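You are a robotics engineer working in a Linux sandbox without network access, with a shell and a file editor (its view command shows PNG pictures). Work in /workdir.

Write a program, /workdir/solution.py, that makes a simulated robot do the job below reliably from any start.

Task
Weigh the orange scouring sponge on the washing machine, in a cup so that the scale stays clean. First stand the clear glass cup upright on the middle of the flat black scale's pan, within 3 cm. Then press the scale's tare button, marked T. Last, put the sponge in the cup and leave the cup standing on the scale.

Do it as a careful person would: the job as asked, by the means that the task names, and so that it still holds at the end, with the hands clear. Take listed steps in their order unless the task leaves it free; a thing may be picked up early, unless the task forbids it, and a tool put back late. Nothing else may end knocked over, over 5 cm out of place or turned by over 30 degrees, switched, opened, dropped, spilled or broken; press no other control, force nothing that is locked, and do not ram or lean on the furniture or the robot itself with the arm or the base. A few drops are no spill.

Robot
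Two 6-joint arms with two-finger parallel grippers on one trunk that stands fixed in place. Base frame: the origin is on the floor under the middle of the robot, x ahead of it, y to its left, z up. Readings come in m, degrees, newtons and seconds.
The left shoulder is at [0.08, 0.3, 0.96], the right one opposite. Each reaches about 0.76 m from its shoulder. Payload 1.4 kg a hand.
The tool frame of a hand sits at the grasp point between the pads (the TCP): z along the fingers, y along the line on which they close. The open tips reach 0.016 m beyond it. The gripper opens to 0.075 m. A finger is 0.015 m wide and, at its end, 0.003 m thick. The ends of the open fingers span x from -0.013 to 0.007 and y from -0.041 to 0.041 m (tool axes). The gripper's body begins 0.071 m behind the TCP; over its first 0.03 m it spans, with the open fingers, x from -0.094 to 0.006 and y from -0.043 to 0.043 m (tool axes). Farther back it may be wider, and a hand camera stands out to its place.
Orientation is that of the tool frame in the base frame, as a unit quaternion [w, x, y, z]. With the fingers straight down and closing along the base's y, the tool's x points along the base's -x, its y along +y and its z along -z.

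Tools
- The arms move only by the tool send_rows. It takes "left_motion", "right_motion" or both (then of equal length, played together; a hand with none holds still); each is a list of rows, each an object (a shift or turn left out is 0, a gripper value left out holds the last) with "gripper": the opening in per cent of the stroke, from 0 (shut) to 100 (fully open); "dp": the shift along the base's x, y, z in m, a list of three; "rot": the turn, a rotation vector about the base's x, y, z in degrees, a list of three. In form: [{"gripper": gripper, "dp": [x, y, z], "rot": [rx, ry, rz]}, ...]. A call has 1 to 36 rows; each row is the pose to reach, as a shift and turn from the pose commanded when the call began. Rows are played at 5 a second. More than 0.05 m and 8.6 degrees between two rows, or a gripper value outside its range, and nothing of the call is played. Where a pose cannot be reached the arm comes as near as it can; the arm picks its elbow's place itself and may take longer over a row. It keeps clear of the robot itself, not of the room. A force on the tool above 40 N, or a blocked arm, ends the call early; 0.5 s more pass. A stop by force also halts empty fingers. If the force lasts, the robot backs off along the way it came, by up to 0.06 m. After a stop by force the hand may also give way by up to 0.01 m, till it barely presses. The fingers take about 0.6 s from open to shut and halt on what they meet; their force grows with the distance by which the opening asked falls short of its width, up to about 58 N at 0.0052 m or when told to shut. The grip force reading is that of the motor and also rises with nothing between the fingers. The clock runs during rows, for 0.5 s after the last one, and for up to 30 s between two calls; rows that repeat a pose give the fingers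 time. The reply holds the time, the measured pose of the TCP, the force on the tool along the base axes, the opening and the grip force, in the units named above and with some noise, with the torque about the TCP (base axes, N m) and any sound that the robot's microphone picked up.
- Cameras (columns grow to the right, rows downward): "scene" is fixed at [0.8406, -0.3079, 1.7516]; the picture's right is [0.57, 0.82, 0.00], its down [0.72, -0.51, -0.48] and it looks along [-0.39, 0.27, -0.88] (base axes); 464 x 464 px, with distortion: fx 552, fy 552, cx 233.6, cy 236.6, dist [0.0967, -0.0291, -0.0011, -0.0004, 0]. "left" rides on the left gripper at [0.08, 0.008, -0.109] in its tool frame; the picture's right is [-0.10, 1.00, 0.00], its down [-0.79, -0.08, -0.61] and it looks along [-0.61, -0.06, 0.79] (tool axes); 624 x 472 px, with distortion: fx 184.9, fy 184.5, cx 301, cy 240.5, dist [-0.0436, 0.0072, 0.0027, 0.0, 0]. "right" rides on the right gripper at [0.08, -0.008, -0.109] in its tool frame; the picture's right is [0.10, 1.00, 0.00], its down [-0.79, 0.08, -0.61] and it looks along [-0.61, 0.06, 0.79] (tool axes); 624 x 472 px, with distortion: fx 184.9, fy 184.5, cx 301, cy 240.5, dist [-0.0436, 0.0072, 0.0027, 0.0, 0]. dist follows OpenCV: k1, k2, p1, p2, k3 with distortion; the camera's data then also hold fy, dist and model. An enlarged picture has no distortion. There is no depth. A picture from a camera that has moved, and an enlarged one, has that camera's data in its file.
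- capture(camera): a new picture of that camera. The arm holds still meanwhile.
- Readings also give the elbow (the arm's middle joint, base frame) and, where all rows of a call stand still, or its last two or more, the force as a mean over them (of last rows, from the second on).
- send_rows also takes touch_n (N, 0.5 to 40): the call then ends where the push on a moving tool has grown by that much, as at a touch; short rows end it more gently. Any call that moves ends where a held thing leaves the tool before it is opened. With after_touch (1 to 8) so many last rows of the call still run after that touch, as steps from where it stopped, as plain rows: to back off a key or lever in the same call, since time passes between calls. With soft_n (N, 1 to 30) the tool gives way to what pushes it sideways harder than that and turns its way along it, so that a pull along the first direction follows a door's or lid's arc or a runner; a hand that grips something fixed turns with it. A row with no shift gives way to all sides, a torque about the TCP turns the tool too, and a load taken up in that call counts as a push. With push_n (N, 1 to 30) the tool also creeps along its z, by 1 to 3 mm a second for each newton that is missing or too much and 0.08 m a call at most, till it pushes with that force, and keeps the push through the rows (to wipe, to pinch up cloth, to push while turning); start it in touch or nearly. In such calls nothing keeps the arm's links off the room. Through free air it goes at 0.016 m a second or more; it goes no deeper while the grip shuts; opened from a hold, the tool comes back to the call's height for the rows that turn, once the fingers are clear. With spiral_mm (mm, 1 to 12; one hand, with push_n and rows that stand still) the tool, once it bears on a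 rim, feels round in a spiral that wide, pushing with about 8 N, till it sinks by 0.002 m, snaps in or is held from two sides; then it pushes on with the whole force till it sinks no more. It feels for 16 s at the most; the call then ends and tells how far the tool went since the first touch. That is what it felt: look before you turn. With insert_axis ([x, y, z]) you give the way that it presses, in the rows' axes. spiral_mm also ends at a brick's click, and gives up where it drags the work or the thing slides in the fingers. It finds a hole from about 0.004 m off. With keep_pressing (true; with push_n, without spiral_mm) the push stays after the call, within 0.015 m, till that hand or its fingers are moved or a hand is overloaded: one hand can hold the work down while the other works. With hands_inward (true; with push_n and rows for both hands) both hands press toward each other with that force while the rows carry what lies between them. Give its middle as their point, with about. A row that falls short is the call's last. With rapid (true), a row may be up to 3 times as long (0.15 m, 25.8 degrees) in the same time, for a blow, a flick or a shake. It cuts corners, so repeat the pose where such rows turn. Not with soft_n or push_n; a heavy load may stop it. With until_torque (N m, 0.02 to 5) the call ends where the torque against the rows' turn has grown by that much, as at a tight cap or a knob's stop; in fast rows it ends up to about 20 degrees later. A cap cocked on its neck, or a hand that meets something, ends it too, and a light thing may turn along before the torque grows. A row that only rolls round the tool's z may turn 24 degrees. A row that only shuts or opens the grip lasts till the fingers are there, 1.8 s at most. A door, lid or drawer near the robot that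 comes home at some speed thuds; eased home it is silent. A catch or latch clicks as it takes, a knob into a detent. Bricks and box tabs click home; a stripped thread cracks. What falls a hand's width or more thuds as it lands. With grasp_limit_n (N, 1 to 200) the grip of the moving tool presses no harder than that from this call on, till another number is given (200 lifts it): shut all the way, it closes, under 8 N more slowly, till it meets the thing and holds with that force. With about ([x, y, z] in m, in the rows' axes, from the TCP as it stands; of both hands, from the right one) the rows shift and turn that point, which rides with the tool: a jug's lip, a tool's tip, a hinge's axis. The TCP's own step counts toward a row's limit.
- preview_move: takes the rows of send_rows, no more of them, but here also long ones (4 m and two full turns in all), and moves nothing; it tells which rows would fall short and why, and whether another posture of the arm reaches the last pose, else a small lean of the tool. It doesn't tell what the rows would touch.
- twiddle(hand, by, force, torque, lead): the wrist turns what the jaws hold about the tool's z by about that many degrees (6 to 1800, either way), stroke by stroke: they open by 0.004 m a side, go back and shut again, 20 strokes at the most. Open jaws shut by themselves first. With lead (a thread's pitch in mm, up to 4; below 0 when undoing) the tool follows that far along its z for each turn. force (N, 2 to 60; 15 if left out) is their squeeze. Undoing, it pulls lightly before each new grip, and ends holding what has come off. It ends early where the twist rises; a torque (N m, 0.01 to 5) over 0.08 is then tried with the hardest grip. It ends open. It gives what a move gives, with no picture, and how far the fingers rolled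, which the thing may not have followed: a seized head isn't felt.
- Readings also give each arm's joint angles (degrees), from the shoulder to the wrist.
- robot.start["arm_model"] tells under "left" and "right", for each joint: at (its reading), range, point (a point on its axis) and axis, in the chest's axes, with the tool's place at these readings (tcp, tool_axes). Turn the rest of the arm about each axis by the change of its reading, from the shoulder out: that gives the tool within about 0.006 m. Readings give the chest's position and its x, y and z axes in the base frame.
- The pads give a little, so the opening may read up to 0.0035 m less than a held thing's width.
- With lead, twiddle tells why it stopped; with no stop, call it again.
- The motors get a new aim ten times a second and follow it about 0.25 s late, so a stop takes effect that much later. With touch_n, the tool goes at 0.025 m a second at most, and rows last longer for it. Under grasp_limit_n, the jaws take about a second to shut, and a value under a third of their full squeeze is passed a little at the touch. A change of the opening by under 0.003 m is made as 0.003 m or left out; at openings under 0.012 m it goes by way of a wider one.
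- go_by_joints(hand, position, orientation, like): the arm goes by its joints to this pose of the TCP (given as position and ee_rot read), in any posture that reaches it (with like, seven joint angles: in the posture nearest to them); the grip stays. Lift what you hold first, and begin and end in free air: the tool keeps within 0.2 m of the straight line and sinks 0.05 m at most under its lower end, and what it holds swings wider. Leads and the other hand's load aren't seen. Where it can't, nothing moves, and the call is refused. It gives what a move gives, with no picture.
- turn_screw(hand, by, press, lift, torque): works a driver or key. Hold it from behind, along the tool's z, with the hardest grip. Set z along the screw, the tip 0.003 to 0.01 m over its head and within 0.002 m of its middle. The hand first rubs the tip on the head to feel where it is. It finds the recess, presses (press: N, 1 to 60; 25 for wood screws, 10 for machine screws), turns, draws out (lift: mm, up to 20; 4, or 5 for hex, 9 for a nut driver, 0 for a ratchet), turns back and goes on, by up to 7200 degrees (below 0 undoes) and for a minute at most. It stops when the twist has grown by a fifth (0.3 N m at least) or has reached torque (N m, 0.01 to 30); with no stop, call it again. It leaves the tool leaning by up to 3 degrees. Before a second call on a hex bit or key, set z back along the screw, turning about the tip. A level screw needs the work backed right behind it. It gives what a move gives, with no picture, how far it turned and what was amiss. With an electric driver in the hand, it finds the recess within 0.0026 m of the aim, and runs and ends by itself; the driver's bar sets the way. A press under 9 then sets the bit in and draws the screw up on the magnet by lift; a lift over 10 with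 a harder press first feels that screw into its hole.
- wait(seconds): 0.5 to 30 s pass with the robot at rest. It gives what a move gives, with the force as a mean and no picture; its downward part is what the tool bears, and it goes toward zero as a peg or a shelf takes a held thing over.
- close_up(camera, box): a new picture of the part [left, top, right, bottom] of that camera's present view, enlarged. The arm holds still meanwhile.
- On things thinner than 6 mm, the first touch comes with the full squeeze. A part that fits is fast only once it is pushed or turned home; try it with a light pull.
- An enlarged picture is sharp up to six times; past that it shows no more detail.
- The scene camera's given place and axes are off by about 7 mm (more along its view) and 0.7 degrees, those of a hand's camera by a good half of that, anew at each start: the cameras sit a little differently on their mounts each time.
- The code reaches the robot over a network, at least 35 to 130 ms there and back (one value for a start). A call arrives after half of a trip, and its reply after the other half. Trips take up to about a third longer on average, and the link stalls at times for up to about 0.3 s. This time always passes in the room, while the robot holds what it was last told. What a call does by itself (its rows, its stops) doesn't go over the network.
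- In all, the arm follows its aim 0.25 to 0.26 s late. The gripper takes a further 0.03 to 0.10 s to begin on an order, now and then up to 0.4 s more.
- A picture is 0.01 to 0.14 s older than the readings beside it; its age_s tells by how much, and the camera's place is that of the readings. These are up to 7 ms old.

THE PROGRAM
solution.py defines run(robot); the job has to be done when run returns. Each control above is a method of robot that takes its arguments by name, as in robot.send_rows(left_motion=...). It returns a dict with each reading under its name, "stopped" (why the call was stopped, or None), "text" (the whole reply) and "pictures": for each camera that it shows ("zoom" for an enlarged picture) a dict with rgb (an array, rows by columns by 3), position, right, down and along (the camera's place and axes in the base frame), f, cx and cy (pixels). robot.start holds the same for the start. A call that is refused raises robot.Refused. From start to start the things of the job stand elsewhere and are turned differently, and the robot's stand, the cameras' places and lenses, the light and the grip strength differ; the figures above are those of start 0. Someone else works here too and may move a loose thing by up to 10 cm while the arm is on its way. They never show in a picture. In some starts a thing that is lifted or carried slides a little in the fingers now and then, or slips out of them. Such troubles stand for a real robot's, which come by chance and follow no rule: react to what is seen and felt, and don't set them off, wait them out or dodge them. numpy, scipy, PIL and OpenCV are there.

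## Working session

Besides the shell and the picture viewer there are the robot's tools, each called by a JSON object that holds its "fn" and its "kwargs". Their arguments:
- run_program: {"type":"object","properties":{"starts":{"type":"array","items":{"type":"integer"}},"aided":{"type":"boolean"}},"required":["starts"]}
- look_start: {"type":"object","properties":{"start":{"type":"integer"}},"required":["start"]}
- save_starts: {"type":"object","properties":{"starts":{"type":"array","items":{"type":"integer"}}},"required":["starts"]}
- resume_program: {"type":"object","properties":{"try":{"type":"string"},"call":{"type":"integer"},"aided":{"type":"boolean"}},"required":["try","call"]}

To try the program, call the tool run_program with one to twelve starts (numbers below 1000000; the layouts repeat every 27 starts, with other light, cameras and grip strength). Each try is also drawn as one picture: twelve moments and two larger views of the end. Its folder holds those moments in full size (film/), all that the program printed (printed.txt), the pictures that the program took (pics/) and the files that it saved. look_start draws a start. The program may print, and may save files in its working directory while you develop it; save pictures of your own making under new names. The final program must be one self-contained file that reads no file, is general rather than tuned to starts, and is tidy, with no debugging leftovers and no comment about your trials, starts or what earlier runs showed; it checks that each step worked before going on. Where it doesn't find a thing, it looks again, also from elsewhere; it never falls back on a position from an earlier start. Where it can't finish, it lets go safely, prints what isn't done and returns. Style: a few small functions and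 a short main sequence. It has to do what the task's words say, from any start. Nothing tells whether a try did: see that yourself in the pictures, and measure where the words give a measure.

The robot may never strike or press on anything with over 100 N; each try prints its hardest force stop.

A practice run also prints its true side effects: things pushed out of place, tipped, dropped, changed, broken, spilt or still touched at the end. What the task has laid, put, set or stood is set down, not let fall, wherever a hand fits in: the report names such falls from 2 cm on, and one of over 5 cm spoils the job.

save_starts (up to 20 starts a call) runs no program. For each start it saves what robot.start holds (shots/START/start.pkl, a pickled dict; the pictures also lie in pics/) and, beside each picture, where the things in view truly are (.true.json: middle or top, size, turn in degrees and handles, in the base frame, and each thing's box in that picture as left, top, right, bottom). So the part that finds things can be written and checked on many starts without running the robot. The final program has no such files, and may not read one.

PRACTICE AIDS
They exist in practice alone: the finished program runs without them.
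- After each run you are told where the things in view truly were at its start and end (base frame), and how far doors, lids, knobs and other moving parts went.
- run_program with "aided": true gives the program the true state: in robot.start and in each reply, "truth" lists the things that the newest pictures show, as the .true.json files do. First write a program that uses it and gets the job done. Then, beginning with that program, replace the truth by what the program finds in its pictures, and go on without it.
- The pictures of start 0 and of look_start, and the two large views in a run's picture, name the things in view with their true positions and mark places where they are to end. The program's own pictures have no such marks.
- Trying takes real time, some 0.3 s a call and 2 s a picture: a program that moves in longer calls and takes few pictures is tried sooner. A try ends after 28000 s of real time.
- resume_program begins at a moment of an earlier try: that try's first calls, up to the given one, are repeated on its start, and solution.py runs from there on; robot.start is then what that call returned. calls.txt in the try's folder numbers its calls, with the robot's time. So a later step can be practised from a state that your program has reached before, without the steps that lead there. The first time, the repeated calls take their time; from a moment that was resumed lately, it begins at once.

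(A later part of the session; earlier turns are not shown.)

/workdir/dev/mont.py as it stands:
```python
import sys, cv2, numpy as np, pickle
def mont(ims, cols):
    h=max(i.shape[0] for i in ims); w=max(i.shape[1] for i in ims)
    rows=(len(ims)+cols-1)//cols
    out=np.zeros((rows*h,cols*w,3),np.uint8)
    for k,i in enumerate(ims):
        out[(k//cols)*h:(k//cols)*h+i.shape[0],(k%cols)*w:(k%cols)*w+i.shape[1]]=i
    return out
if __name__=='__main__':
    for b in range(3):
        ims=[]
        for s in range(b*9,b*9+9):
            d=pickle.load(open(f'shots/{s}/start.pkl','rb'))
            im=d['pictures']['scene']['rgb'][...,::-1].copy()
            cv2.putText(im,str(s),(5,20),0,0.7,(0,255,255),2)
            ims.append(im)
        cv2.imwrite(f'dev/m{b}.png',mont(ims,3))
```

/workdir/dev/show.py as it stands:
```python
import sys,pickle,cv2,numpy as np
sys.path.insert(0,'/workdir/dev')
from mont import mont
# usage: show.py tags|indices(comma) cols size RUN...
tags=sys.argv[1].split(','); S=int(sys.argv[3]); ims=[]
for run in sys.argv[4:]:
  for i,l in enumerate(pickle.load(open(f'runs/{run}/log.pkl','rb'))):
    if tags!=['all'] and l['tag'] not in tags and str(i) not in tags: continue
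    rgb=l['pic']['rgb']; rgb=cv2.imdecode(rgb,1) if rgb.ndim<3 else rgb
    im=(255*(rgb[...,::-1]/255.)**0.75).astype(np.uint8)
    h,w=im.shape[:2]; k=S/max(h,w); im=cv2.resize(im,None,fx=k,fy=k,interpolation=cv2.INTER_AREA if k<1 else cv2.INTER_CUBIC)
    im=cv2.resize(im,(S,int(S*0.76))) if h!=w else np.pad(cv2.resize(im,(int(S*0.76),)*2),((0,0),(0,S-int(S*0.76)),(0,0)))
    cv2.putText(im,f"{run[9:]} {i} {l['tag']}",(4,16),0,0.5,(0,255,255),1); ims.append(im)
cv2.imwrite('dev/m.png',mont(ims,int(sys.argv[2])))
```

```bash
cd /workdir; grep -n "^turn\|^into\|^held\|^sdown\|^slift\|^mount" runs/044_start28/notes.txt runs/044_start41/notes.txt | cut -d: -f3- | cut -c1-150; python3 dev/show.py slift,into,turn,fill 4 320 044_start28 | tail -1
```

```text
mount H 0.7 -1.5 -2.34 17.27
mount H 0.88 5.17 -4.55 5.58
sdown H 65.0 54.66 off 0,2,1 w 60 g 0.1 F [-17.   5.   0.] L -50 | sp-tcp 26,-6,20 bk 695,19,880 -79.0
slift H | sp-tcp 25,2,22 bk 690,21,880 -78.0
held H 65.0 84.0 off -12,6,4 w 19 g 7.6 F [ 3. -1.  0.] L 5 | sp -20,4,83 top 122 cup 683,168,914 0
held H off 1,1,-1 w 19 g 8.1 F [ 3.  0. -0.] L 15 | sp -7,2,63 top 102 cup 683,168,914 0
into H off 1,-1,2 w 19 g 8.1 F [ 1.  0. -1.] L 15 | sp -6,1,24 top 63 cup 683,168,914 0
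turn H 60.0 30.0 off -1,-2,-6 w 66 g 0.0 F [ 9. -2.  2.] L 0 | sp 0,-1,14 top 57 cup 683,168,914 0
turn H off -1,0,-6 w 19 g 12.8 F [-1. -1. -0.] L 0 | sp 6,-2,44 top 89 cup 683,168,914 0
turn H off 0,2,-4 w 19 g 13.5 F [-7.  1. -0.] L 0 | sp -6,4,48 top 92 cup 683,168,914 0
turn H off 0,0,6 w 19 g 13.9 F [ 2. -0. -1.] L 0 | sp -5,4,24 top 67 cup 683,168,914 0
turn H 60.0 30.0 off 0,-2,0 w 66 g 0.0 F [ 4. -2.  2.] L 13 | sp 3,-1,13 top 58 cup 683,168,914 0
turn H off -1,0,-2 w 18 g 12.8 F [-8.  0. -2.] L 13 | sp 11,-2,41 top 86 cup 683,168,914 0
turn H off 0,-1,-1 w 18 g 12.1 F [-2.  0.  2.] L 13 | sp 0,0,46 top 88 cup 683,168,914 0
turn H off 0,0,8 w 18 g 12.7 F [ 0. -0. -0.] L 13 | sp 1,0,22 top 63 cup 683,168,914 0
turn H 60.0 30.0 off 0,0,0 w 66 g 0.0 F [ 6. -1.  2.] L 0 | sp 8,-3,15 top 61 cup 683,168,914 0
turn H off -1,1,-5 w 18 g 13.4 F [-7.  2. -2.] L 0 | sp 14,1,40 top 81 cup 683,168,914 0
turn H off 0,1,-3 w 18 g 13.7 F [-1.  1. -1.] L 0 | sp 4,3,46 top 83 cup 683,168,914 0
turn H off 0,0,2 w 18 g 13.1 F [ 3. -1.  0.] L 0 | sp 4,2,18 top 55 cup 683,168,914 0
mount H 0.98 1.3 0.46 -0.21
sdown H 62.0 55.67 off -1,0,2 w 60 g 0.2 F [-12.   4.  -1.] L -50 | sp-tcp 21,-7,14 bk 693,19,880 -79.0
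slift H | sp-tcp 22,-3,16 bk 691,21,880 -79.0
held H 62.0 84.0 off 1,-2,2 w 19 g 7.9 F [3. 0. 0.] L -1 | sp 4,-1,77 top 117 cup 675,167,914 0
held H off 0,-1,2 w 19 g 7.8 F [ 4. -1. -1.] L 34 | sp 3,0,62 top 103 cup 675,167,914 0
into H off -1,0,1 w 19 g 7.5 F [ 2. -1.  0.] L 34 | sp 3,0,18 top 58 cup 675,167,914 0
turn H 53.0 37.0 off 0,1,1 w 66 g 0.1 F [-9.  0. -3.] L 24 | sp 0,0,13 top 57 cup 675,167,914 0
turn H off -1,0,-3 w 19 g 8.9 F [-8.  1. -2.] L 24 | sp 16,-4,31 top 77 cup 675,167,914 0
turn H off -1,-2,-6 w 19 g 9.0 F [ 2. -1.  1.] L 24 | sp 6,-2,23 top 65 cup 675,167,914 0
turn H off -1,-1,4 w 19 g 9.1 F [-3.  1. -1.] L 24 | sp 5,-2,1 top 42 cup 676,167,915 1
```

View /workdir/dev/m.png

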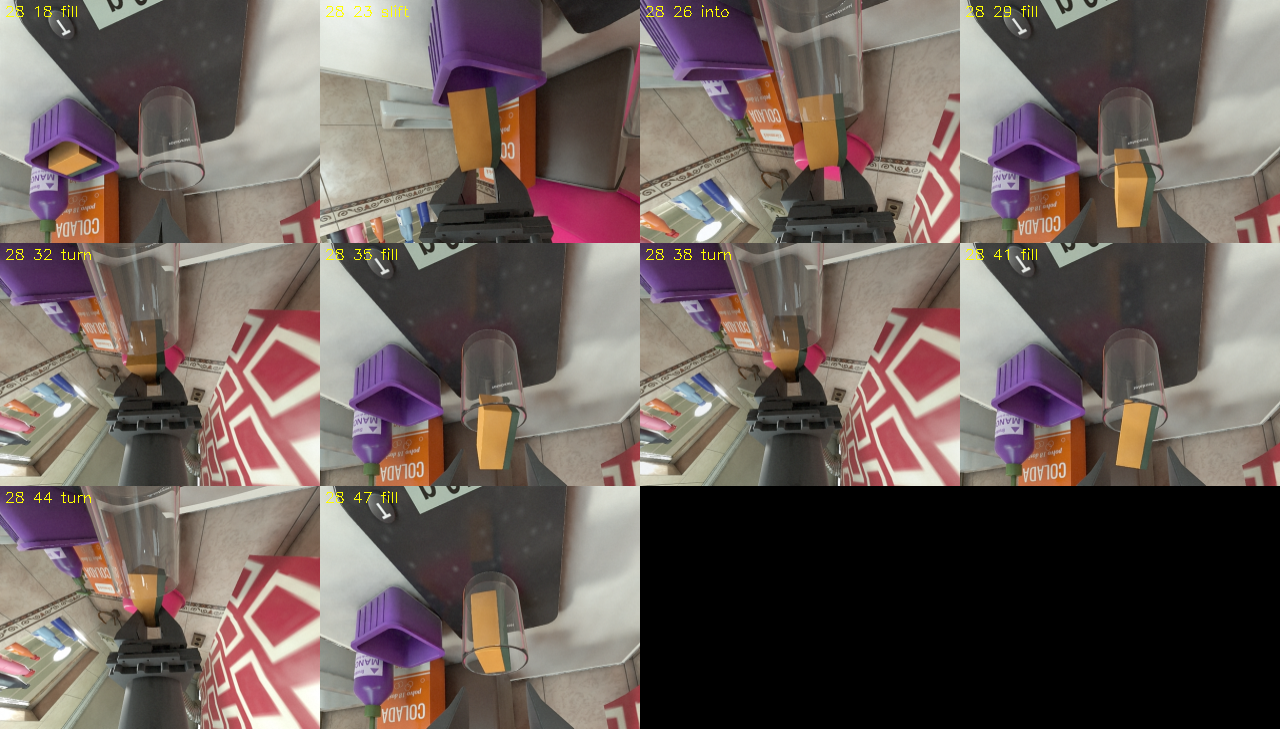

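```bash
cd /workdir && cp -r src src_044 && wc -l src/*.py && cat mk.sh && cat src/a_head.py src/b_geo.py
```

```text
   34 src/a_head.py
   68 src/b_geo.py
  128 src/c_vis.py
  122 src/d_see.py
  177 src/e_hand.py
  424 src/f_task.py
   43 src/note.py
  996 total
#!/bin/bash
cd /workdir
if [ "$1" = final ]; then cat src/[a-f]_*.py | grep -v '^ *note(' > solution.py
else cat src/[a-f]_*.py src/note.py "${@:2}" > solution.py; fi
python3 -c "import ast;ast.parse(open('solution.py').read())" && wc -l solution.py
"""Weighs the sponge in the glass: stands the glass on the scale, presses tare, puts the sponge in."""
import cv2
import numpy as np
from scipy import ndimage
from scipy.spatial.transform import Rotation

# Lengths are in metres, angles in degrees. A pose is a pair of a place and a matrix of axes.
UP = np.array([0.0, 0.0, 1.0])
TOP = 0.85

# The scale, about the middle of its plate, with x away from its display.
SCALE_SIZE, SCALE_HEIGHT = np.array([0.22, 0.17]), 0.018
DISPLAY = np.array([-0.086, 0.0]), np.array([0.024, 0.061])
PAN, TARE = np.array([0.018, 0.0, 0.0]), np.array([-0.086, -0.055, 0.003])

CUP_HEIGHT, CUP_RADIUS, CUP_FOOT, CUP_WALL, CUP_MASS = 0.0925, 0.039, 0.0342, 0.0026, 0.25

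# The sponge on its long edge, about the middle of its top, with x toward its green pad.
SPONGE_LENGTH, SPONGE_HEIGHT, SPONGE_TOP = 0.072, 0.063, TOP + 0.066
FOAM = np.array([-0.0042, 0.0]), np.array([0.029, SPONGE_LENGTH])
PAD = np.array([0.0145, 0.0]), np.array([0.0084, SPONGE_LENGTH])

# The hand, in tool axes; the lag of each joint behind its aim; the give of the three lifting joints per kg m.
OPEN = 0.075
TIP, CAMERA = np.array([0.007, 0.0, 0.015]), np.array([0.088, 0.0, -0.12])
FINGER = np.array([[0.0077, 0.0201, -0.045], [0.0073, 0.0069, -0.013], [0.0069, 0.0024, 0.0147],
                   [0.006, 0.0001, 0.0153], [-0.0054, -0.0004, 0.0129], [-0.0409, 0.0009, -0.03]])
JOINT_LAG, JOINT_GIVE = np.array([0.27, 1.0, 0.8, 0.65, 0.45, 0.35]), np.array([7.0, 7.0, 56.0])


class Unfinished(Exception):
    """A step that could not be done."""


# ---- Geometry

def unit(v):
    v = np.asarray(v, float)
    return v / np.linalg.norm(v, axis=-1, keepdims=True)


def apart(a, b):
    """Level distance between two places."""
    return np.linalg.norm((a - b)[:2])


def turn(axis, degrees):
    return Rotation.from_rotvec(np.radians(degrees) * unit(axis)).as_matrix()


def turn_between(a, b):
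    """The rotation vector that takes the axes a to the axes b."""
    return Rotation.from_matrix(b @ a.T).as_rotvec(degrees=True)


def ahead(heading, forward, left=0.0, up=0.0):
    return turn(UP, heading) @ [forward, left, up]


def placed(pose, points):
    return points @ pose[1].T + pose[0]


def grid(middle, reach, step):
    """Points on a level square round a place, rows along x and columns along y."""
    ticks = step * np.arange(-round(reach / step), round(reach / step) + 1)
    return middle + np.stack(np.meshgrid(ticks, ticks, [0.0], indexing="ij"), -1)[:, :, 0]


def block(middle, reach, height):
    """27 points that fill a block round a place."""
    return middle + (np.array(list(np.ndindex(3, 3, 3))) - 1) * [reach, reach, height]


def outside(xy, middle, size):
    """How far points lie outside a rectangle; below 0 within it."""
    return (abs(xy - middle) - size / 2).max(-1)


def strokes(corners, step):
    """Cuts a polyline into short directed strokes, (n, 2, 3)."""
    corners, out = np.asarray(corners, float), []
    for a, b in zip(corners, corners[1:]):
        line = np.linspace(a, b, max(1, round(np.linalg.norm(b - a) / step)) + 1)
        out.append(np.stack([line[:-1], line[1:]], 1))
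    return np.concatenate(out)


def rectangle(middle, size, step, radius=0.0):
    """Strokes counter-clockwise round a level rectangle with rounded corners."""
    corners = []
    for k, sign in enumerate([(1, 1), (-1, 1), (-1, -1), (1, -1)]):
        for a in np.radians(90 * k + np.linspace(0, 90, 5 if radius else 1)):
            corners.append([*(middle + sign * (size / 2 - radius) + radius * np.array([np.cos(a), np.sin(a)])), 0])
    return strokes(corners + corners[:1], step)


def ring(radius, height, count):
    a = np.linspace(0, 2 * np.pi, count + 1)
    return strokes(np.c_[radius * np.cos(a), radius * np.sin(a), np.full(count + 1, height)], 1.0)
```

```bash
cd /workdir && cat src/f_task.py
```

```text
# ---- Poses

def tool_axes(heading, pitch):
    """Fingers down, then tipped up toward `heading` by `pitch`."""
    return turn(UP, heading) @ turn([0, 1, 0], 180 - pitch)


def first_reached(hand, poses, choices, room=5):
    """The first choice for which the arm reaches all of poses(choice), or None."""
    return next((choice for choice in choices if hand.reaches(poses(choice), room)), None)


def pinch_pose(edge, heading, pitch, depth):
    """Fingers reaching `depth` below a point on a thing's top edge, with what they cover centred on it."""
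    R, slope = tool_axes(heading, pitch), np.radians(pitch)
    return edge + ahead(heading, (depth * np.tan(slope) - 0.014 * np.cos(slope)) / 2, 0, -depth) - R @ TIP, R


def raised(hand, pose, height):
    """The pose higher up and a little nearer to the shoulder."""
    return pose[0] + ahead(hand.bearing(pose[0]), -0.25 * height, 0, height), pose[1]


def lowest(R):
    """The least height of the TCP at which the hand's camera clears the scale."""
    return TOP + SCALE_HEIGHT + 0.018 - (R @ CAMERA)[2]


def hover(hand, place, back=0.03):
    """Brings the hand well above the things, to where its camera looks down at a place."""
    heading = hand.bearing(place)

    def pose(choice):
        return np.r_[place[:2], TOP + 0.18] - ahead(heading, back + choice[0]), tool_axes(heading, choice[1])
    choices = [(more, pitch) for more in np.arange(0, 0.5, 0.01) for pitch in range(20, 46, 2)]
    hand.move(*pose(first_reached(hand, lambda choice: [pose(choice)], choices, 7) or choices[0]))


def park(hand):
    hand.move(hand.chain.base + [0.2, 0, 0.05], tool_axes(0, 15))


def free_hands(robot):
    """The arms that have room. One that begins folded up has something over it and is left alone."""
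    hands = [Hand(robot, side) for side in ("left", "right")]
    return [hand for hand in hands if hand.angles(hand.p, hand.R)[2] < 135]


# ---- Finding the things

def survey(robot, hands):
    """Finds the scale and brings the nearer hand's camera into line with it."""
    for back, side in ((0.12, 0.0), (0.16, 0.05), (0.09, -0.04)):
        scale = spot_scale(Scene(robot), np.array([0.6, 0.0]), 0.55)
        for hand in hands:
            scale = scale or spot_scale(hand, hand.p + [0.3, 0, 0], 0.35)
        if scale is None:
            for hand in hands:
                hand.move(hand.chain.base + [0.2, side, 0.03 + back], tool_axes(0, 30))
            continue
        hand = min(hands, key=lambda hand: apart(hand.chain.base, scale[0]))
        hover(hand, scale[0] + [0, side, 0], back)
        if hand.measure_mount() and hand.locate(scale):
            return hand, scale
        park(hand)
    raise Unfinished("the scale was not found")


def guesses(hand, scale, spot, near):
    """Places to look for a thing: where it was, where the scene camera has it, where the hand sees it from afar."""
    yield near
    for side in (0.0, 0.1, -0.05):
        park(hand)
        yield spot(Scene(hand.robot), scale[0], 0.33)
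        hover(hand, scale[0] + [0, side, 0], 0.12)
        hand.locate(scale)
        yield spot(hand, scale[0], 0.28)


def seek_cup(hand, scale, near):
    def spot(camera, place, reach):
        return spot_cup(camera, scale, place, reach)
    for guess in guesses(hand, scale, spot, near):
        if guess is not None:
            hover(hand, guess + 0.25 * (scale[0] - guess))
            hand.locate(scale)
            cup = check_cup(hand, ground(scale, guess))
            cup = spot(hand, guess, 0.1) if cup is None else cup
            if cup is not None:
                return cup
    raise Unfinished("the glass is not to be seen standing upright")


def seek_sponge(hand, scale, near):
    def spot(camera, place, reach):
        return (spot_sponge(camera, place, reach) or [None])[0]
    for guess in guesses(hand, scale, spot, near):
        if guess is not None:
            hover(hand, guess, 0.06)
            sponge = spot_sponge(hand, guess, 0.03) or spot_sponge(hand, guess, 0.12)
            if sponge:
                return sponge
    raise Unfinished("the sponge is not to be seen where it can be taken")


# ---- The glass

def rim_pose(hand, foot, pitch):
    heading = hand.bearing(foot)
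    return pinch_pose(foot + ahead(heading, 0, -CUP_RADIUS, CUP_HEIGHT), heading, pitch, 0.021)


def steer_by_cup(hand, cup, least=0.37, slack=0.024):
    """From close by, corrects the hand's place by the glass. False if that is no longer there."""
    seen = check_cup(hand, cup, least - 0.05, slack)
    seen = None if seen is None else check_cup(hand, seen, least, 0.006)
    if seen is None or apart(seen, cup) > 0.036:
        return False
    hand.shift += cup - seen
    return True


def flank_pose(hand, cup, back, up=0.0):
    """The open fingers that far short of the glass's middle, as low as the camera allows.

    The elbow stays all but straight and the hand closes in by tipping up, since it strays least that way."""
    heading = hand.bearing(cup)

    def pose(pitch):
        R = tool_axes(heading, pitch)
        return np.r_[cup[:2], np.clip(lowest(R) - 0.003, TOP + 0.07, TOP + CUP_HEIGHT - 0.003)] + ahead(heading, -back, 0, up), R
    most = np.interp(back, [0.012, 0.022, 0.055], [77, 76.3, 63])
    return pose(first_reached(hand, lambda pitch: [pose(pitch)], np.arange(60, most, 0.1), 4) or most)


def feel_flanks(hand):
    """Shuts the open fingers a little. True if they meet the glass at once."""
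    hand.jaws(0.071, 5, grasp_limit_n=3)
    note("drag", None, hand, hand.p, np.degrees(np.arccos(-hand.R[2, 2])), 1000 * hand.width, 1000 * hand.p[2], 1000 * apart(hand.p, hand.chain.base), 1000 * hand.shift[2])
    return hand.grip > 2 and hand.width > 0.0723


def pinch_flanks(hand, cup):
    """Closes in till both fingertips meet the glass, which is a little wider than they open. True if they hold it."""
    hand.jaws(OPEN)
    for back, up, least, slack in ((0.07, 0.065, 0.47, 0.024), (0.055, 0.02, 0.4, 0.015), (0.042, 0, 0.37, 0.012), (0.033, 0, 0.37, 0.009)):
        hand.settle(*flank_pose(hand, cup, back, up), step=0.012, within=0.003)
        if not steer_by_cup(hand, cup, least, slack):
            return False
    hand.settle(*flank_pose(hand, cup, 0.031), step=0.004)
    for back in (0.022, 0.017, 0.012):
        hand.move(*flank_pose(hand, cup, back), step=0.002)
        if feel_flanks(hand):
            return True
        hand.jaws(OPEN)
    return False


def leave_flanks(hand):
    """Backs out downward, since the tapered glass would hang in fingers that rose."""
    heading = hand.bearing(hand.p)
    for _ in range(3):
        hand.jaws(OPEN)
        hand.move(hand.p + ahead(heading, -0.016, 0, -0.011), turn(ahead(heading, 0, 1), 4.5) @ hand.R, step=0.005)
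        if not feel_flanks(hand):
            break
    hand.jaws(OPEN)
    hand.move(hand.p + ahead(heading, -0.015), hand.R)
    hand.move(hand.p + ahead(heading, -0.015, 0, 0.05), hand.R)


def draw_nearer(hand, scale, cup):
    """Draws a glass that is too far for a grip on its rim toward the robot, clear of the scale."""
    if apart(cup - hand.shift, hand.chain.base) > 0.795:
        raise Unfinished("the glass is out of reach")
    if pinch_flanks(hand, cup):
        heading = hand.bearing(cup)
        way = first_reached(hand, lambda way: [rim_pose(hand, cup - ahead(heading, way), 55)], np.arange(0.03, 0.07, 0.005))
        pulls = [ahead(heading + side, -(way or 0.07)) for side in sorted(range(-75, 76, 5), key=abs)]
        pull = max(pulls, key=lambda pull: min(off_scale(scale, cup + pull), CUP_FOOT + 0.03))
        hand.move(hand.p + pull + 0.002 * UP, hand.R, step=0.004)
        note("drag2", None, hand, cup)
        cup = cup + pull
    leave_flanks(hand)
    return cup


def carry_cup(hand, scale, cup, pan, pitch):
    """Takes the glass by its rim and stands it on the pan. Returns where it should be now."""
    grip = rim_pose(hand, cup, pitch)
    hand.jaws(0.034)
    hand.settle(*raised(hand, grip, 0.04), within=0.003)
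    if not steer_by_cup(hand, cup, 0.45):
        return cup
    hand.move(*grip, step=0.008)
    hand.jaws(0, 5, grasp_limit_n=45)
    note("rim", None, hand, grip[0], pitch)
    hand.taken_at, hand.load, p, R = grip, CUP_MASS, *rim_pose(hand, pan, pitch)
    lift = raised(hand, grip, pan[2] + 0.015 - cup[2])
    if hand.width > 0.002:
        hand.settle(*lift, step=0.012, within=0.005)
        note("lift", None, hand, lift[0])
    if hand.width > 0.002 and hand.p[2] > lift[0][2] - 0.007:
        hand.settle(p + 0.015 * UP, R, step=0.012, within=0.004)
        note("carry", None, hand, p + 0.015 * UP)
        hand.locate(scale, far=0.035)
        foot = check_cup(hand, pan + hand.p - p, 0.3)
        p = p if foot is None else hand.p + pan - foot
    else:
        p, R = np.r_[hand.p[:2], grip[0][2]], hand.R
    if hand.width > 0.002:
        hand.move(p + 0.008 * UP, R, step=0.005)
        hand.move(p - 0.001 * UP, R, step=0.004)
        note("down", None, hand, p)
        hand.load = 0.0
        hand.move(hand.p - 0.001 * UP, R)
        note("down", None, hand, p)
    release(hand, 0.03)
    return ground(scale, hand.p + ahead(hand.bearing(hand.p), 0.01, CUP_RADIUS))


def release(hand, width):
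    hand.jaws(width)
    hand.load, hand.taken_at = 0.0, None
    hand.move(*raised(hand, (hand.p, hand.R), 0.045), step=0.012)


def stand_cup(hand, scale, cup, within):
    """Sees to it that the glass stands that near the pan's middle, and returns its foot."""
    pan = placed(scale, PAN)
    for _ in range(14):
        cup = seek_cup(hand, scale, cup)
        if apart(cup, pan) < within:
            return cup
        pitch = first_reached(hand, lambda pitch: [raised(hand, rim_pose(hand, foot, pitch), height)
                                                   for foot in (cup, pan) for height in (0, 0.04)], range(25, 68))
        cup = carry_cup(hand, scale, cup, pan, pitch) if pitch else draw_nearer(hand, scale, cup)
    raise Unfinished("the glass does not stand on the middle of the pan")


# ---- The tare button

def press_tare(hand, scale):
    button = placed(scale, TARE)

    def pose(pitch, height):
        R = tool_axes(hand.bearing(button), pitch)
        return button + height * UP - R @ TIP, R
    pitch = first_reached(hand, lambda pitch: [pose(pitch, 0), pose(pitch, 0.12)], range(30, 56)) or 56
    hand.move(*pose(pitch, 0.12))
    hand.jaws(0, grasp_limit_n=10)
    for depth in (0.008, 0.014, 0.02, 0.026):
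        hand.move(*pose(pitch, 0.06), step=0.015)
        hand.locate(scale)
        hand.settle(*pose(pitch, 0.008), step=0.015)
        hand.move(*pose(pitch, -depth), step=0.004)
        note("press", None, hand, pose(pitch, 0)[0], pitch)
        clicked = "click" in hand.heard
        if clicked:
            break
    hand.move(*pose(pitch, 0.12), step=0.015)
    if not clicked:
        raise Unfinished("the tare button did not click")


# ---- The sponge

def take_sponge(hand, sponge):
    """Pinches the sponge across its thickness and lifts it. Returns the pitch and its near lower edge in tool axes, or None."""
    top, radial = sponge[0], hand.bearing(sponge[0])
    along = radial + (np.degrees(np.arctan2(sponge[1][1, 1], sponge[1][0, 1])) - radial + 90) % 180 - 90

    def pose(pitch, back=0.0, up=0.0):
        """At the edge of its reach the hand stands more askew, and the fingers turn the sponge as they slide in."""
        skew = np.interp(pitch, [45, 58], [20, 30])
        heading = along + np.clip(radial - along, -skew, skew)
        depth = min(0.022, pinch_pose(top, heading, pitch, 0)[0][2] - lowest(tool_axes(heading, pitch)))
        slide = depth * np.tan(np.radians(pitch)) / 2
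        p, R = pinch_pose(top + ahead(heading, slide) - ahead(along, slide), heading, pitch, depth)
        return raised(hand, (p + back * (depth + 0.006) * R[:, 2] / R[2, 2], R), up)
    pitch = first_reached(hand, lambda pitch: [pose(pitch), pose(pitch, up=0.075)], range(10, 70))
    if pitch is None:
        raise Unfinished("the sponge is out of reach")
    hand.jaws(np.interp(pitch, [30, 58], [0.055, 0.06]))
    hand.move(*pose(pitch, 1, 0.075))
    hand.settle(*pose(pitch, 1, np.interp(pitch, [30, 58], [0.012, 0.07])), step=0.015, within=0.003)
    seen = spot_sponge(hand, top, 0.015)
    if seen is None or apart(seen[0], top) > 0.02:
        hand.move(*pose(pitch, 1, 0.075))
        return None
    top = seen[0]
    hand.settle(*pose(pitch, 1), step=0.01)
    note("sentry", None, hand, pose(pitch, 1)[0], pitch)
    hand.move(*pose(pitch), step=0.005)
    note("sdown", hand.look(block(top, 0.05, 0.04)), hand, pose(pitch)[0], pitch, radial - along)
    hand.jaws(0.018, grasp_limit_n=200)
    lengthwise = unit(np.cross(hand.R[:, 1], UP))
    hand.taken_at, edge = pose(pitch), hand.R.T @ (top - SPONGE_LENGTH / 2 * lengthwise - SPONGE_HEIGHT * UP - hand.p)
    note("sgrip", None, hand, pose(pitch)[0])
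    hand.move(*pose(pitch, up=0.075), step=0.012)
    note("slift", hand.look(block(hand.p - 0.02 * UP, 0.05, 0.05)), hand, None)
    if hand.grip > 3:
        return pitch, edge * [1, 0, 1]
    put_back(hand)


def mouth_pose(cup, heading, pitch, forward, up):
    """The TCP that far beyond the middle of the glass's mouth, and that high over it."""
    return cup + ahead(heading, forward, 0, CUP_HEIGHT + up), tool_axes(heading, pitch)


def insert_sponge(hand, cup, heading, taken, edge):
    """Lowers the held sponge, tipped so that its near lower edge leads, till it rests cornerwise in the glass's mouth."""
    def pose(pitch, height):
        tip = np.radians(2 * (pitch - taken))
        p, R = mouth_pose(cup, heading, pitch, -0.035 * np.cos(tip), height - 0.035 * np.sin(tip))
        return p - R @ edge, R
    wanted = min(taken + 45, 84)
    pitch = first_reached(hand, lambda pitch: [pose(pitch, 0.05), pose(pitch, 0)],
                          sorted(range(taken + 10, 86), key=lambda pitch: abs(pitch - wanted)))
    if pitch is None:
        raise Unfinished("the glass is out of reach with the sponge")
    p, R = pose(pitch, 0.05)
    partly = Rotation.from_rotvec(0.4 * turn_between(hand.R, R), True).as_matrix() @ hand.R
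    hand.move(np.r_[(0.6 * hand.p + 0.4 * p)[:2], p[2] + 0.005], partly, step=0.015)
    hand.settle(p, R, step=0.015, within=0.003)
    if not steer_by_cup(hand, cup):
        return put_back(hand)
    note("held", None, hand, p, taken, pitch)
    hand.settle(*pose(pitch, 0.036), step=0.005)
    note("held", None, hand, pose(pitch, 0.036)[0])
    hand.move(*pose(pitch, -0.008), step=0.004)
    note("into", hand.look(block(cup + CUP_HEIGHT * UP, 0.06, 0.06)), hand, pose(pitch, -0.008)[0])
    release(hand, 0.055)


def turn_sponge(hand, cup, heading):
    """Takes a new grip on the sponge that rests cornerwise in the glass's mouth, turns it onto its end and lowers it in."""
    def grip(pitch, up=0.0):
        return mouth_pose(cup, heading, pitch, 0.017, 0.026 + up)

    def turned(by, depth):
        """The sponge's end is over the middle of the mouth, its lowest edge that deep in it."""
        cos, sin = np.cos(np.radians(43 + by)), np.sin(np.radians(43 + by))
        p, R = mouth_pose(cup, heading, pitch + by, 0.002 + 0.054 * cos, 0.054 * sin + 0.03 * cos - depth)
        return np.r_[p[:2], max(p[2], lowest(R) + 0.008)], R
    pitch = first_reached(hand, lambda pitch: [grip(pitch), grip(pitch, 0.03)], range(25, 66)) or 66
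    by = min(47, 90 - pitch)
    hand.jaws(0.066)
    hand.settle(*raised(hand, grip(pitch), 0.055), within=0.003)
    if not steer_by_cup(hand, cup):
        return
    hand.move(*grip(pitch), step=0.008)
    note("turn", None, hand, grip(pitch)[0], pitch, by)
    hand.jaws(0.018, grasp_limit_n=200)
    hand.move(*turned(17, 0.008), step=0.006)
    note("turn", None, hand, turned(17, 0.008)[0])
    hand.move(*turned(by, 0.006), step=0.006)
    note("turn", None, hand, turned(by, 0.006)[0])
    hand.move(*turned(by, 0.044), step=0.004)
    note("turn", hand.look(block(cup + CUP_HEIGHT * UP, 0.06, 0.06)), hand, turned(by, 0.044)[0])
    release(hand, 0.05)


def push_sponge(hand, cup, heading):
    """Presses the sponge farther down into the glass with the sides of the fingers."""
    def pose(up):
        p, R = mouth_pose(cup, heading, 65, 0.008, up)
        return p - R @ TIP, R
    hand.settle(*pose(0.055), within=0.003)
    hand.jaws(0.016)
    if steer_by_cup(hand, cup):
        hand.move(*pose(0.035), step=0.005)
        hand.load = -0.3
        hand.move(*pose(-0.006), step=0.004)
        note("poke", hand.look(block(cup + CUP_HEIGHT * UP, 0.06, 0.06)), hand, pose(-0.006)[0])
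        hand.load = 0.0
        hand.move(*pose(0.055), step=0.012)


def put_sponge(hand, scale, cup):
    """Sees to it that the sponge is down in the glass, and the glass still on the middle of the pan."""
    near, heading = None, hand.bearing(cup)
    for _ in range(10):
        cup = stand_cup(hand, scale, cup, within=0.024)
        filled, out = sponge_at_cup(hand, cup)
        if filled < 0.12:
            sponge = seek_sponge(hand, scale, near)
            near, grip = sponge[0], take_sponge(hand, sponge)
            heading = max(hand.bearing(cup) + np.array([-12, 12]), key=lambda way: apart(cup - ahead(way, 0.12), near))
            if grip:
                insert_sponge(hand, cup, heading, *grip)
        elif out > 0.09:
            turn_sponge(hand, cup, heading)
        elif out > 0.02:
            push_sponge(hand, cup, heading)
        else:
            return
    raise Unfinished("the sponge is not down in the glass")


def put_back(hand):
    """Sets what the hand still holds down where it took it."""
    if hand.taken_at:
        hand.move(*raised(hand, hand.taken_at, max(0.0, hand.p[2] - hand.taken_at[0][2])), step=0.012)
        hand.move(*hand.taken_at, step=0.006)
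        release(hand, hand.width + 0.025)


def run(robot):
    hands = free_hands(robot)
    try:
        for hand in hands:
            park(hand)
        hand, scale = survey(robot, hands)
        cup = stand_cup(hand, scale, spot_cup(Scene(robot), scale, scale[0], 0.33), within=0.014)
        press_tare(hand, scale)
        put_sponge(hand, scale, cup)
        print("Done: the sponge is in the glass on the tared scale.")
    except (Unfinished, robot.Refused) as trouble:
        print("Not done:", trouble)
    for hand in hands:
        put_back(hand)
        park(hand)
```

```bash
cd /workdir && cat src/c_vis.py src/d_see.py
```

```text
# ---- Pictures

def project(pic, points):
    d = np.asarray(points) - pic["position"]
    depth = np.maximum(d @ pic["along"], 1e-3)
    x, y = d @ pic["right"] / depth, d @ pic["down"] / depth
    k1, k2, p1, p2, k3 = pic.get("dist", np.zeros(5))
    r2 = np.minimum(x * x + y * y, 9.0)
    g = 1 + r2 * (k1 + r2 * (k2 + r2 * k3))
    u = x * g + 2 * p1 * x * y + p2 * (r2 + 2 * x * x)
    v = y * g + p1 * (r2 + 2 * y * y) + 2 * p2 * x * y
    return np.stack([pic["cx"] + pic["f"] * u, pic["cy"] + pic.get("fy", pic["f"]) * v], -1)


def in_view(pic, lines, at=0.0):
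    """Those of the strokes about a place that the picture shows."""
    uv = project(pic, at + lines.mean(1))
    return lines[((uv > 4) & (uv < np.array(pic["rgb"].shape[1::-1]) - 4)).all(1)]


def reframe(pic, R, p):
    """The picture with its camera turned by R and then shifted by p."""
    return {**pic, "position": R @ pic["position"] + p, **{k: R @ pic[k] for k in ("right", "down", "along")}}


def take(robot, camera, view, points=None):
    """A new picture; enlarged to these points, as `view` shows them, if any are given."""
    if points is None:
        return robot.capture(camera=camera)["pictures"][camera]
    size = np.array(view["rgb"].shape[1::-1])
    uv = np.clip(project(view, np.reshape(points, (-1, 3))), 0, size)
    half = size / 2 * np.clip(max(1.15 * np.ptp(uv, axis=0) / size), 1 / 6, 1)
    middle = np.clip((uv.min(0) + uv.max(0)) / 2, half, size - half)
    return robot.close_up(camera=camera, box=[int(v) for v in (*(middle - half), *(middle + half))])["pictures"]["zoom"]


def sample(image, uv, beyond=np.nan):
    return ndimage.map_coordinates(image, [uv[..., 1], uv[..., 0]], order=1, cval=beyond)


def log_colours(rgb, blur=0.8):
    return np.log(cv2.GaussianBlur(rgb.astype(np.float32), (0, 0), blur) + 25)


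def step_edge(image):
    """Strength of a step from dark to bright along a stroke's normal."""
    return lambda uv, n: sample(image, uv + n) - sample(image, uv - n)


def colour_edge(pic):
    """Strength of any change of colour across a stroke."""
    planes = log_colours(pic["rgb"]).transpose(2, 0, 1)
    return lambda uv, n: np.sqrt(sum(step_edge(plane)(uv, n) ** 2 for plane in planes) / 3)


def fit_edges(pic, strength, least, model, spread, reaches, start=0.0):
    """Moves the strokes model(x) onto the picture's edges; x has zero mean and this spread.

    Returns x and the share of the strokes that then lie on an edge."""
    spread = np.asarray(spread, float)
    x = np.zeros(len(spread)) + start
    for reach in reaches:
        lines = model(x)
        ends = project(pic, lines)
        mid, n = project(pic, lines.mean(1)), unit((ends[:, 1] - ends[:, 0])[:, ::-1] * [-1, 1] + 1e-9)
        wide = np.maximum(2.5, reach * pic["f"] / np.linalg.norm(lines.mean(1) - pic["position"], axis=1))
        s = wide[:, None] * np.linspace(-1, 1, 4 * int(min(wide.max(), 60)) + 1)
        g = np.nan_to_num(strength(mid[:, None] + s[..., None] * n[:, None], n[:, None]))
        rows, k = np.arange(len(g)), (g * (1 - 0.4 * (s / wide[:, None]) ** 2)).argmax(1)
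        found = g[rows, k] > least
        w = np.maximum(g - 0.6 * g[rows, k, None], 0) * (abs(s - s[rows, k, None]) < 2.1) + 1e-12
        edge = mid + n * ((w * s).sum(1) / w.sum(1))[:, None]

        def miss(x):
            return np.sum((project(pic, model(x).mean(1)) - edge) * n, 1) / np.maximum(0.5, wide / 5)
        for _ in range(6):
            r = miss(x)
            J = np.stack([miss(x + 1e-3 * e) - r for e in np.diag(spread)], 1) * 1e3
            w = found / (1 + r * r) ** 1.5
            x = x - spread * np.linalg.solve(J.T @ (w[:, None] * J) + np.eye(len(x)), J.T @ (w * r) + x / spread)
    return x, np.mean(found & (abs(miss(x)) < 2))


def match(pic, image, near, reach, size, contrasts):
    """Score and pose of a level pattern that fits within `size`.

    contrasts(xy) lists pairs of its parts; of each pair the first is the brighter in the image."""
    step, best = size / 70, (0.0, (near, np.eye(3)))
    places = grid(near, reach + size / 2, step)
    plan = sample(image, project(pic, places), np.median(image)).astype(np.float32)
    for axes in (turn(UP, heading) for heading in range(0, 360, 4)):
        pairs = contrasts((grid(np.zeros(3), size / 2, step) @ axes)[..., :2])
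        score = np.prod([np.maximum(cv2.filter2D(plan, -1, a / a.sum() - b / b.sum()), 0) for a, b in pairs], axis=0)
        if score.max() > best[0]:
            best = score.max(), (places.reshape(-1, 3)[score.argmax()], axes)
    return best


def refine(pic, strength, least, outline, pose, depth):
    """Fits outline(pose) of a level thing to the edges, letting its distance be off by about `depth`.

    Returns its pose, the shift along the view that its size asks for, and the share that fits."""
    sight = unit(pose[0] - pic["position"])

    def moved(x):
        return pose[0] + [x[0], x[1], 0], turn(UP, x[2]) @ pose[1]
    x, share = fit_edges(pic, strength, least, lambda x: outline(moved(x)) + x[3] * sight,
                         [0.01, 0.01, 4, depth], [0.008, 0.005, 0.003, 0.002])
    return moved(x), x[3] * sight, share


def line_field(pic, blur):
    """At each pixel the doubled direction across the thin line there, of length 0 (none) to 1 (a clear one)."""
    slope, steps = (cv2.Sobel(image, -1, 1, 0) + 1j * cv2.Sobel(image, -1, 0, 1)
                    for image in (log_colours(pic["rgb"], blur), log_colours(cv2.medianBlur(pic["rgb"], 7), blur)))
    field, energy, steps = (ndimage.gaussian_filter(a.sum(2), blur) for a in (slope ** 2, abs(slope) ** 2, abs(steps) ** 2))
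    return field / (energy + steps + 2 * np.percentile(energy, 25) + 1e-5)


def best_place(pic, field, lines, places):
    """The mean agreement with the picture's lines, and the place, at which these strokes agree best."""
    places = places.reshape(-1, 3)
    ends = project(pic, places[:, None, None] + lines)
    way = (ends[..., 1, :] - ends[..., 0, :]) @ [1, 1j] + 1e-9
    score = -(sample(field, ends.mean(-2), 0) * np.conj(way / abs(way)) ** 2).real.mean(1)
    return score.max(), places[score.argmax()]


# ---- The things in the pictures. A camera is a Hand or the Scene.

class Scene:
    def __init__(self, robot):
        self.robot, self.view = robot, take(robot, "scene", None)

    def look(self, points=None):
        return take(self.robot, "scene", self.view, points)


def scale_strokes(scale, eye):
    """The scale's plate and display as seen from eye, dark on the same side of every stroke."""
    plate = placed(scale, rectangle(0, SCALE_SIZE, 0.006, 0.02))
    outward = np.cross(plate[:, 1] - plate[:, 0], UP)
    plate[..., 2] -= np.where(np.sum(outward * (eye - plate[:, 0]), 1) > 0, 0.004, 0.0005)[:, None]
    return np.concatenate([plate, placed(scale, rectangle(*DISPLAY, 0.004))[:, ::-1]])


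def spot_scale(camera, near, reach):
    """Pose of the dark plate with its bright display, or None."""
    def contrasts(xy):
        plate, display = outside(xy, 0, SCALE_SIZE), outside(xy, *DISPLAY)
        return (abs(plate - 0.01) < 0.006, plate < -0.004), (display < 0, abs(display - 0.007) < 0.004)
    pic = camera.look()
    image = log_colours(pic["rgb"]).mean(2)
    score, pose = match(pic, image, np.r_[near[:2], TOP + SCALE_HEIGHT], reach, 0.3, contrasts)
    pose, _, share = refine(pic, step_edge(image), 0.12, lambda pose: scale_strokes(pose, pic["position"]), pose, 0.02)
    note("scale", pic, camera, pose[0], score, share)
    return pose if score > 0.1 and share > 0.45 else None


def off_scale(scale, place):
    """How far a place lies beside the scale; below 0 over it."""
    return outside(((place - scale[0]) @ scale[1])[:2], 0, SCALE_SIZE)


def ground(scale, place):
    """The point on the scale's plate, or else on the machine's top, under a place."""
    return np.r_[place[:2], TOP + SCALE_HEIGHT * (off_scale(scale, place) < 0)]


def cup_strokes(foot, eye):
    """The lines of the upright glass about its foot, as seen from eye: rim, both faces of the wall, floor and foot."""
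    x, distance = unit((eye - foot) * [1, 1, 0]), apart(eye, foot)
    cos = np.clip((CUP_FOOT + (CUP_RADIUS - CUP_FOOT) * (eye - foot)[2] / CUP_HEIGHT) / distance, 0, 1)
    sides = [strokes([(CUP_FOOT - inward) * out, (CUP_RADIUS - inward) * out + CUP_HEIGHT * UP], 0.006)
             for out in (cos * x + sign * np.sqrt(1 - cos ** 2) * np.cross(UP, x) for sign in (-1, 1)) for inward in (0, CUP_WALL)]
    base = ring(CUP_FOOT, 0, 48)
    return np.concatenate([ring(CUP_RADIUS, CUP_HEIGHT, 48), *sides, ring(0.032, 0.01, 20), base[base.mean(1) @ x > 0]])


def check_cup(camera, foot, least=0.45, slack=0.012):
    """The glass's foot if an enlarged picture shows it within about `slack` of this place, or None."""
    pic = camera.look(block(foot + CUP_HEIGHT / 2 * UP, 0.04 + slack, 0.046 + slack))
    sight = unit(foot + CUP_HEIGHT / 2 * UP - pic["position"])
    side = unit(np.cross(UP, sight))
    across, fits = np.array([side, np.cross(sight, side), sight]), [(0.0, foot)]
    fields = [(line_field(pic, 2.0), slack, 0.002), (line_field(pic, 0.8), 0.002, 0.0005)]
    for place in foot + sight * np.arange(-slack, slack + 0.001, 0.003)[:, None]:
        lines = in_view(pic, cup_strokes(place, pic["position"]), place)
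        if len(lines) > 50:
            for field, reach, step in fields:
                score, place = best_place(pic, field, lines, place + grid(0, reach, step) @ across)
            fits.append((score, place))
    score, place = max(fits, key=lambda fit: fit[0])
    note("cup", pic, camera, place, score, len(lines))
    return place if score > least else None


def spot_cup(camera, scale, near, reach):
    """The foot of the upright glass within reach of a place, or None."""
    pic = camera.look(block(ground(scale, near) + CUP_HEIGHT / 2 * UP, reach + 0.04, 0.05))
    pixel = np.linalg.norm(near - pic["position"]) / pic["f"]
    field, tiles = line_field(pic, max(0.8, 0.00135 / pixel)), grid(near, reach, 0.048).reshape(-1, 3)
    guesses = [best_place(pic, field, cup_strokes(tile, pic["position"])[::2], grid(tile, 0.024, 0.003))
               for tile in (ground(scale, tile) for tile in tiles)]
    note("cups", pic, camera, None, *sorted([g[0] for g in guesses])[::-1][:3])
    checked = (check_cup(camera, ground(scale, guess)) for _, guess in sorted(guesses, key=lambda g: -g[0])[:6])
    return next((foot for foot in checked if foot is not None), None)


def sponge_colours(pic):
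    """1 where the picture has the sponge's orange, -1 where it has its dark green."""
    rgb = cv2.GaussianBlur(pic["rgb"].astype(np.float32), (0, 0), 1.0)
    hue, saturation, value = cv2.cvtColor(rgb, cv2.COLOR_RGB2HSV).transpose(2, 0, 1)
    orange = (abs(hue - 32) < 9.5) & (saturation > 0.55) & (value > 35)
    green = (rgb[..., 1] > 1.1 * np.sqrt(rgb[..., 0] * rgb[..., 2])) & (hue > 55) & (value < 100)
    return orange.astype(np.float32) - green


def spot_sponge(camera, near, reach):
    """Pose of the sponge standing on its long edge within reach of a place, or None."""
    def contrasts(xy):
        foam, pad = outside(xy, *FOAM), outside(xy, *PAD)
        return (foam < 0, abs(foam - 0.003) < 0.003), (foam < 0, pad < 0)
    near = np.r_[near[:2], SPONGE_TOP]
    pic = camera.look(block(near, reach + 0.04, 0.01))
    colours, red = sponge_colours(pic), cv2.GaussianBlur(pic["rgb"][..., 0].astype(np.float32), (0, 0), 1.0)
    red = np.minimum(red / np.percentile(np.r_[red[colours > 0], 255], 85), 1.2)
    score, pose = match(pic, np.where(colours > 0, red ** 2, colours), near, reach, 0.1, contrasts)
    outline = rectangle(*FOAM, 0.002)[:, ::-1]
    pose, nearer, share = refine(pic, step_edge(red), 0.02, lambda pose: placed(pose, outline), pose, 0.003)
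    note("sponge", pic, camera, pose[0] + nearer, score, share)
    return (pose[0] + nearer, pose[1]) if score > 0.45 and share > 0.6 else None


def covered(pic, points):
    """Mask of the smallest convex patch of the picture that holds these points."""
    hull = cv2.convexHull(np.clip(project(pic, np.reshape(points, (-1, 3))), -5000, 5000).astype(np.int32))
    return cv2.fillConvexPoly(np.zeros(pic["rgb"].shape[:2], np.uint8), hull, 1) > 0


def sponge_at_cup(camera, foot):
    """How much of the glass the sponge fills in the picture, and how much sticks out, as shares of the glass."""
    pic = camera.look(block(foot + CUP_HEIGHT * 0.7 * UP, 0.065, 0.075))
    glass = covered(pic, foot + np.r_[ring(CUP_FOOT, 0, 24), ring(CUP_RADIUS + 0.002, CUP_HEIGHT + 0.002, 24)])
    patches, _ = ndimage.label(ndimage.binary_opening(sponge_colours(pic) > 0, iterations=3))
    sponge = np.isin(patches, patches[glass & (patches > 0)])
    note("fill", pic, camera, None, np.sum(sponge & glass) / glass.sum(), np.sum(sponge & ~glass) / glass.sum())
    return np.sum(sponge & glass) / max(1, glass.sum()), np.sum(sponge & ~glass) / max(1, glass.sum())
```

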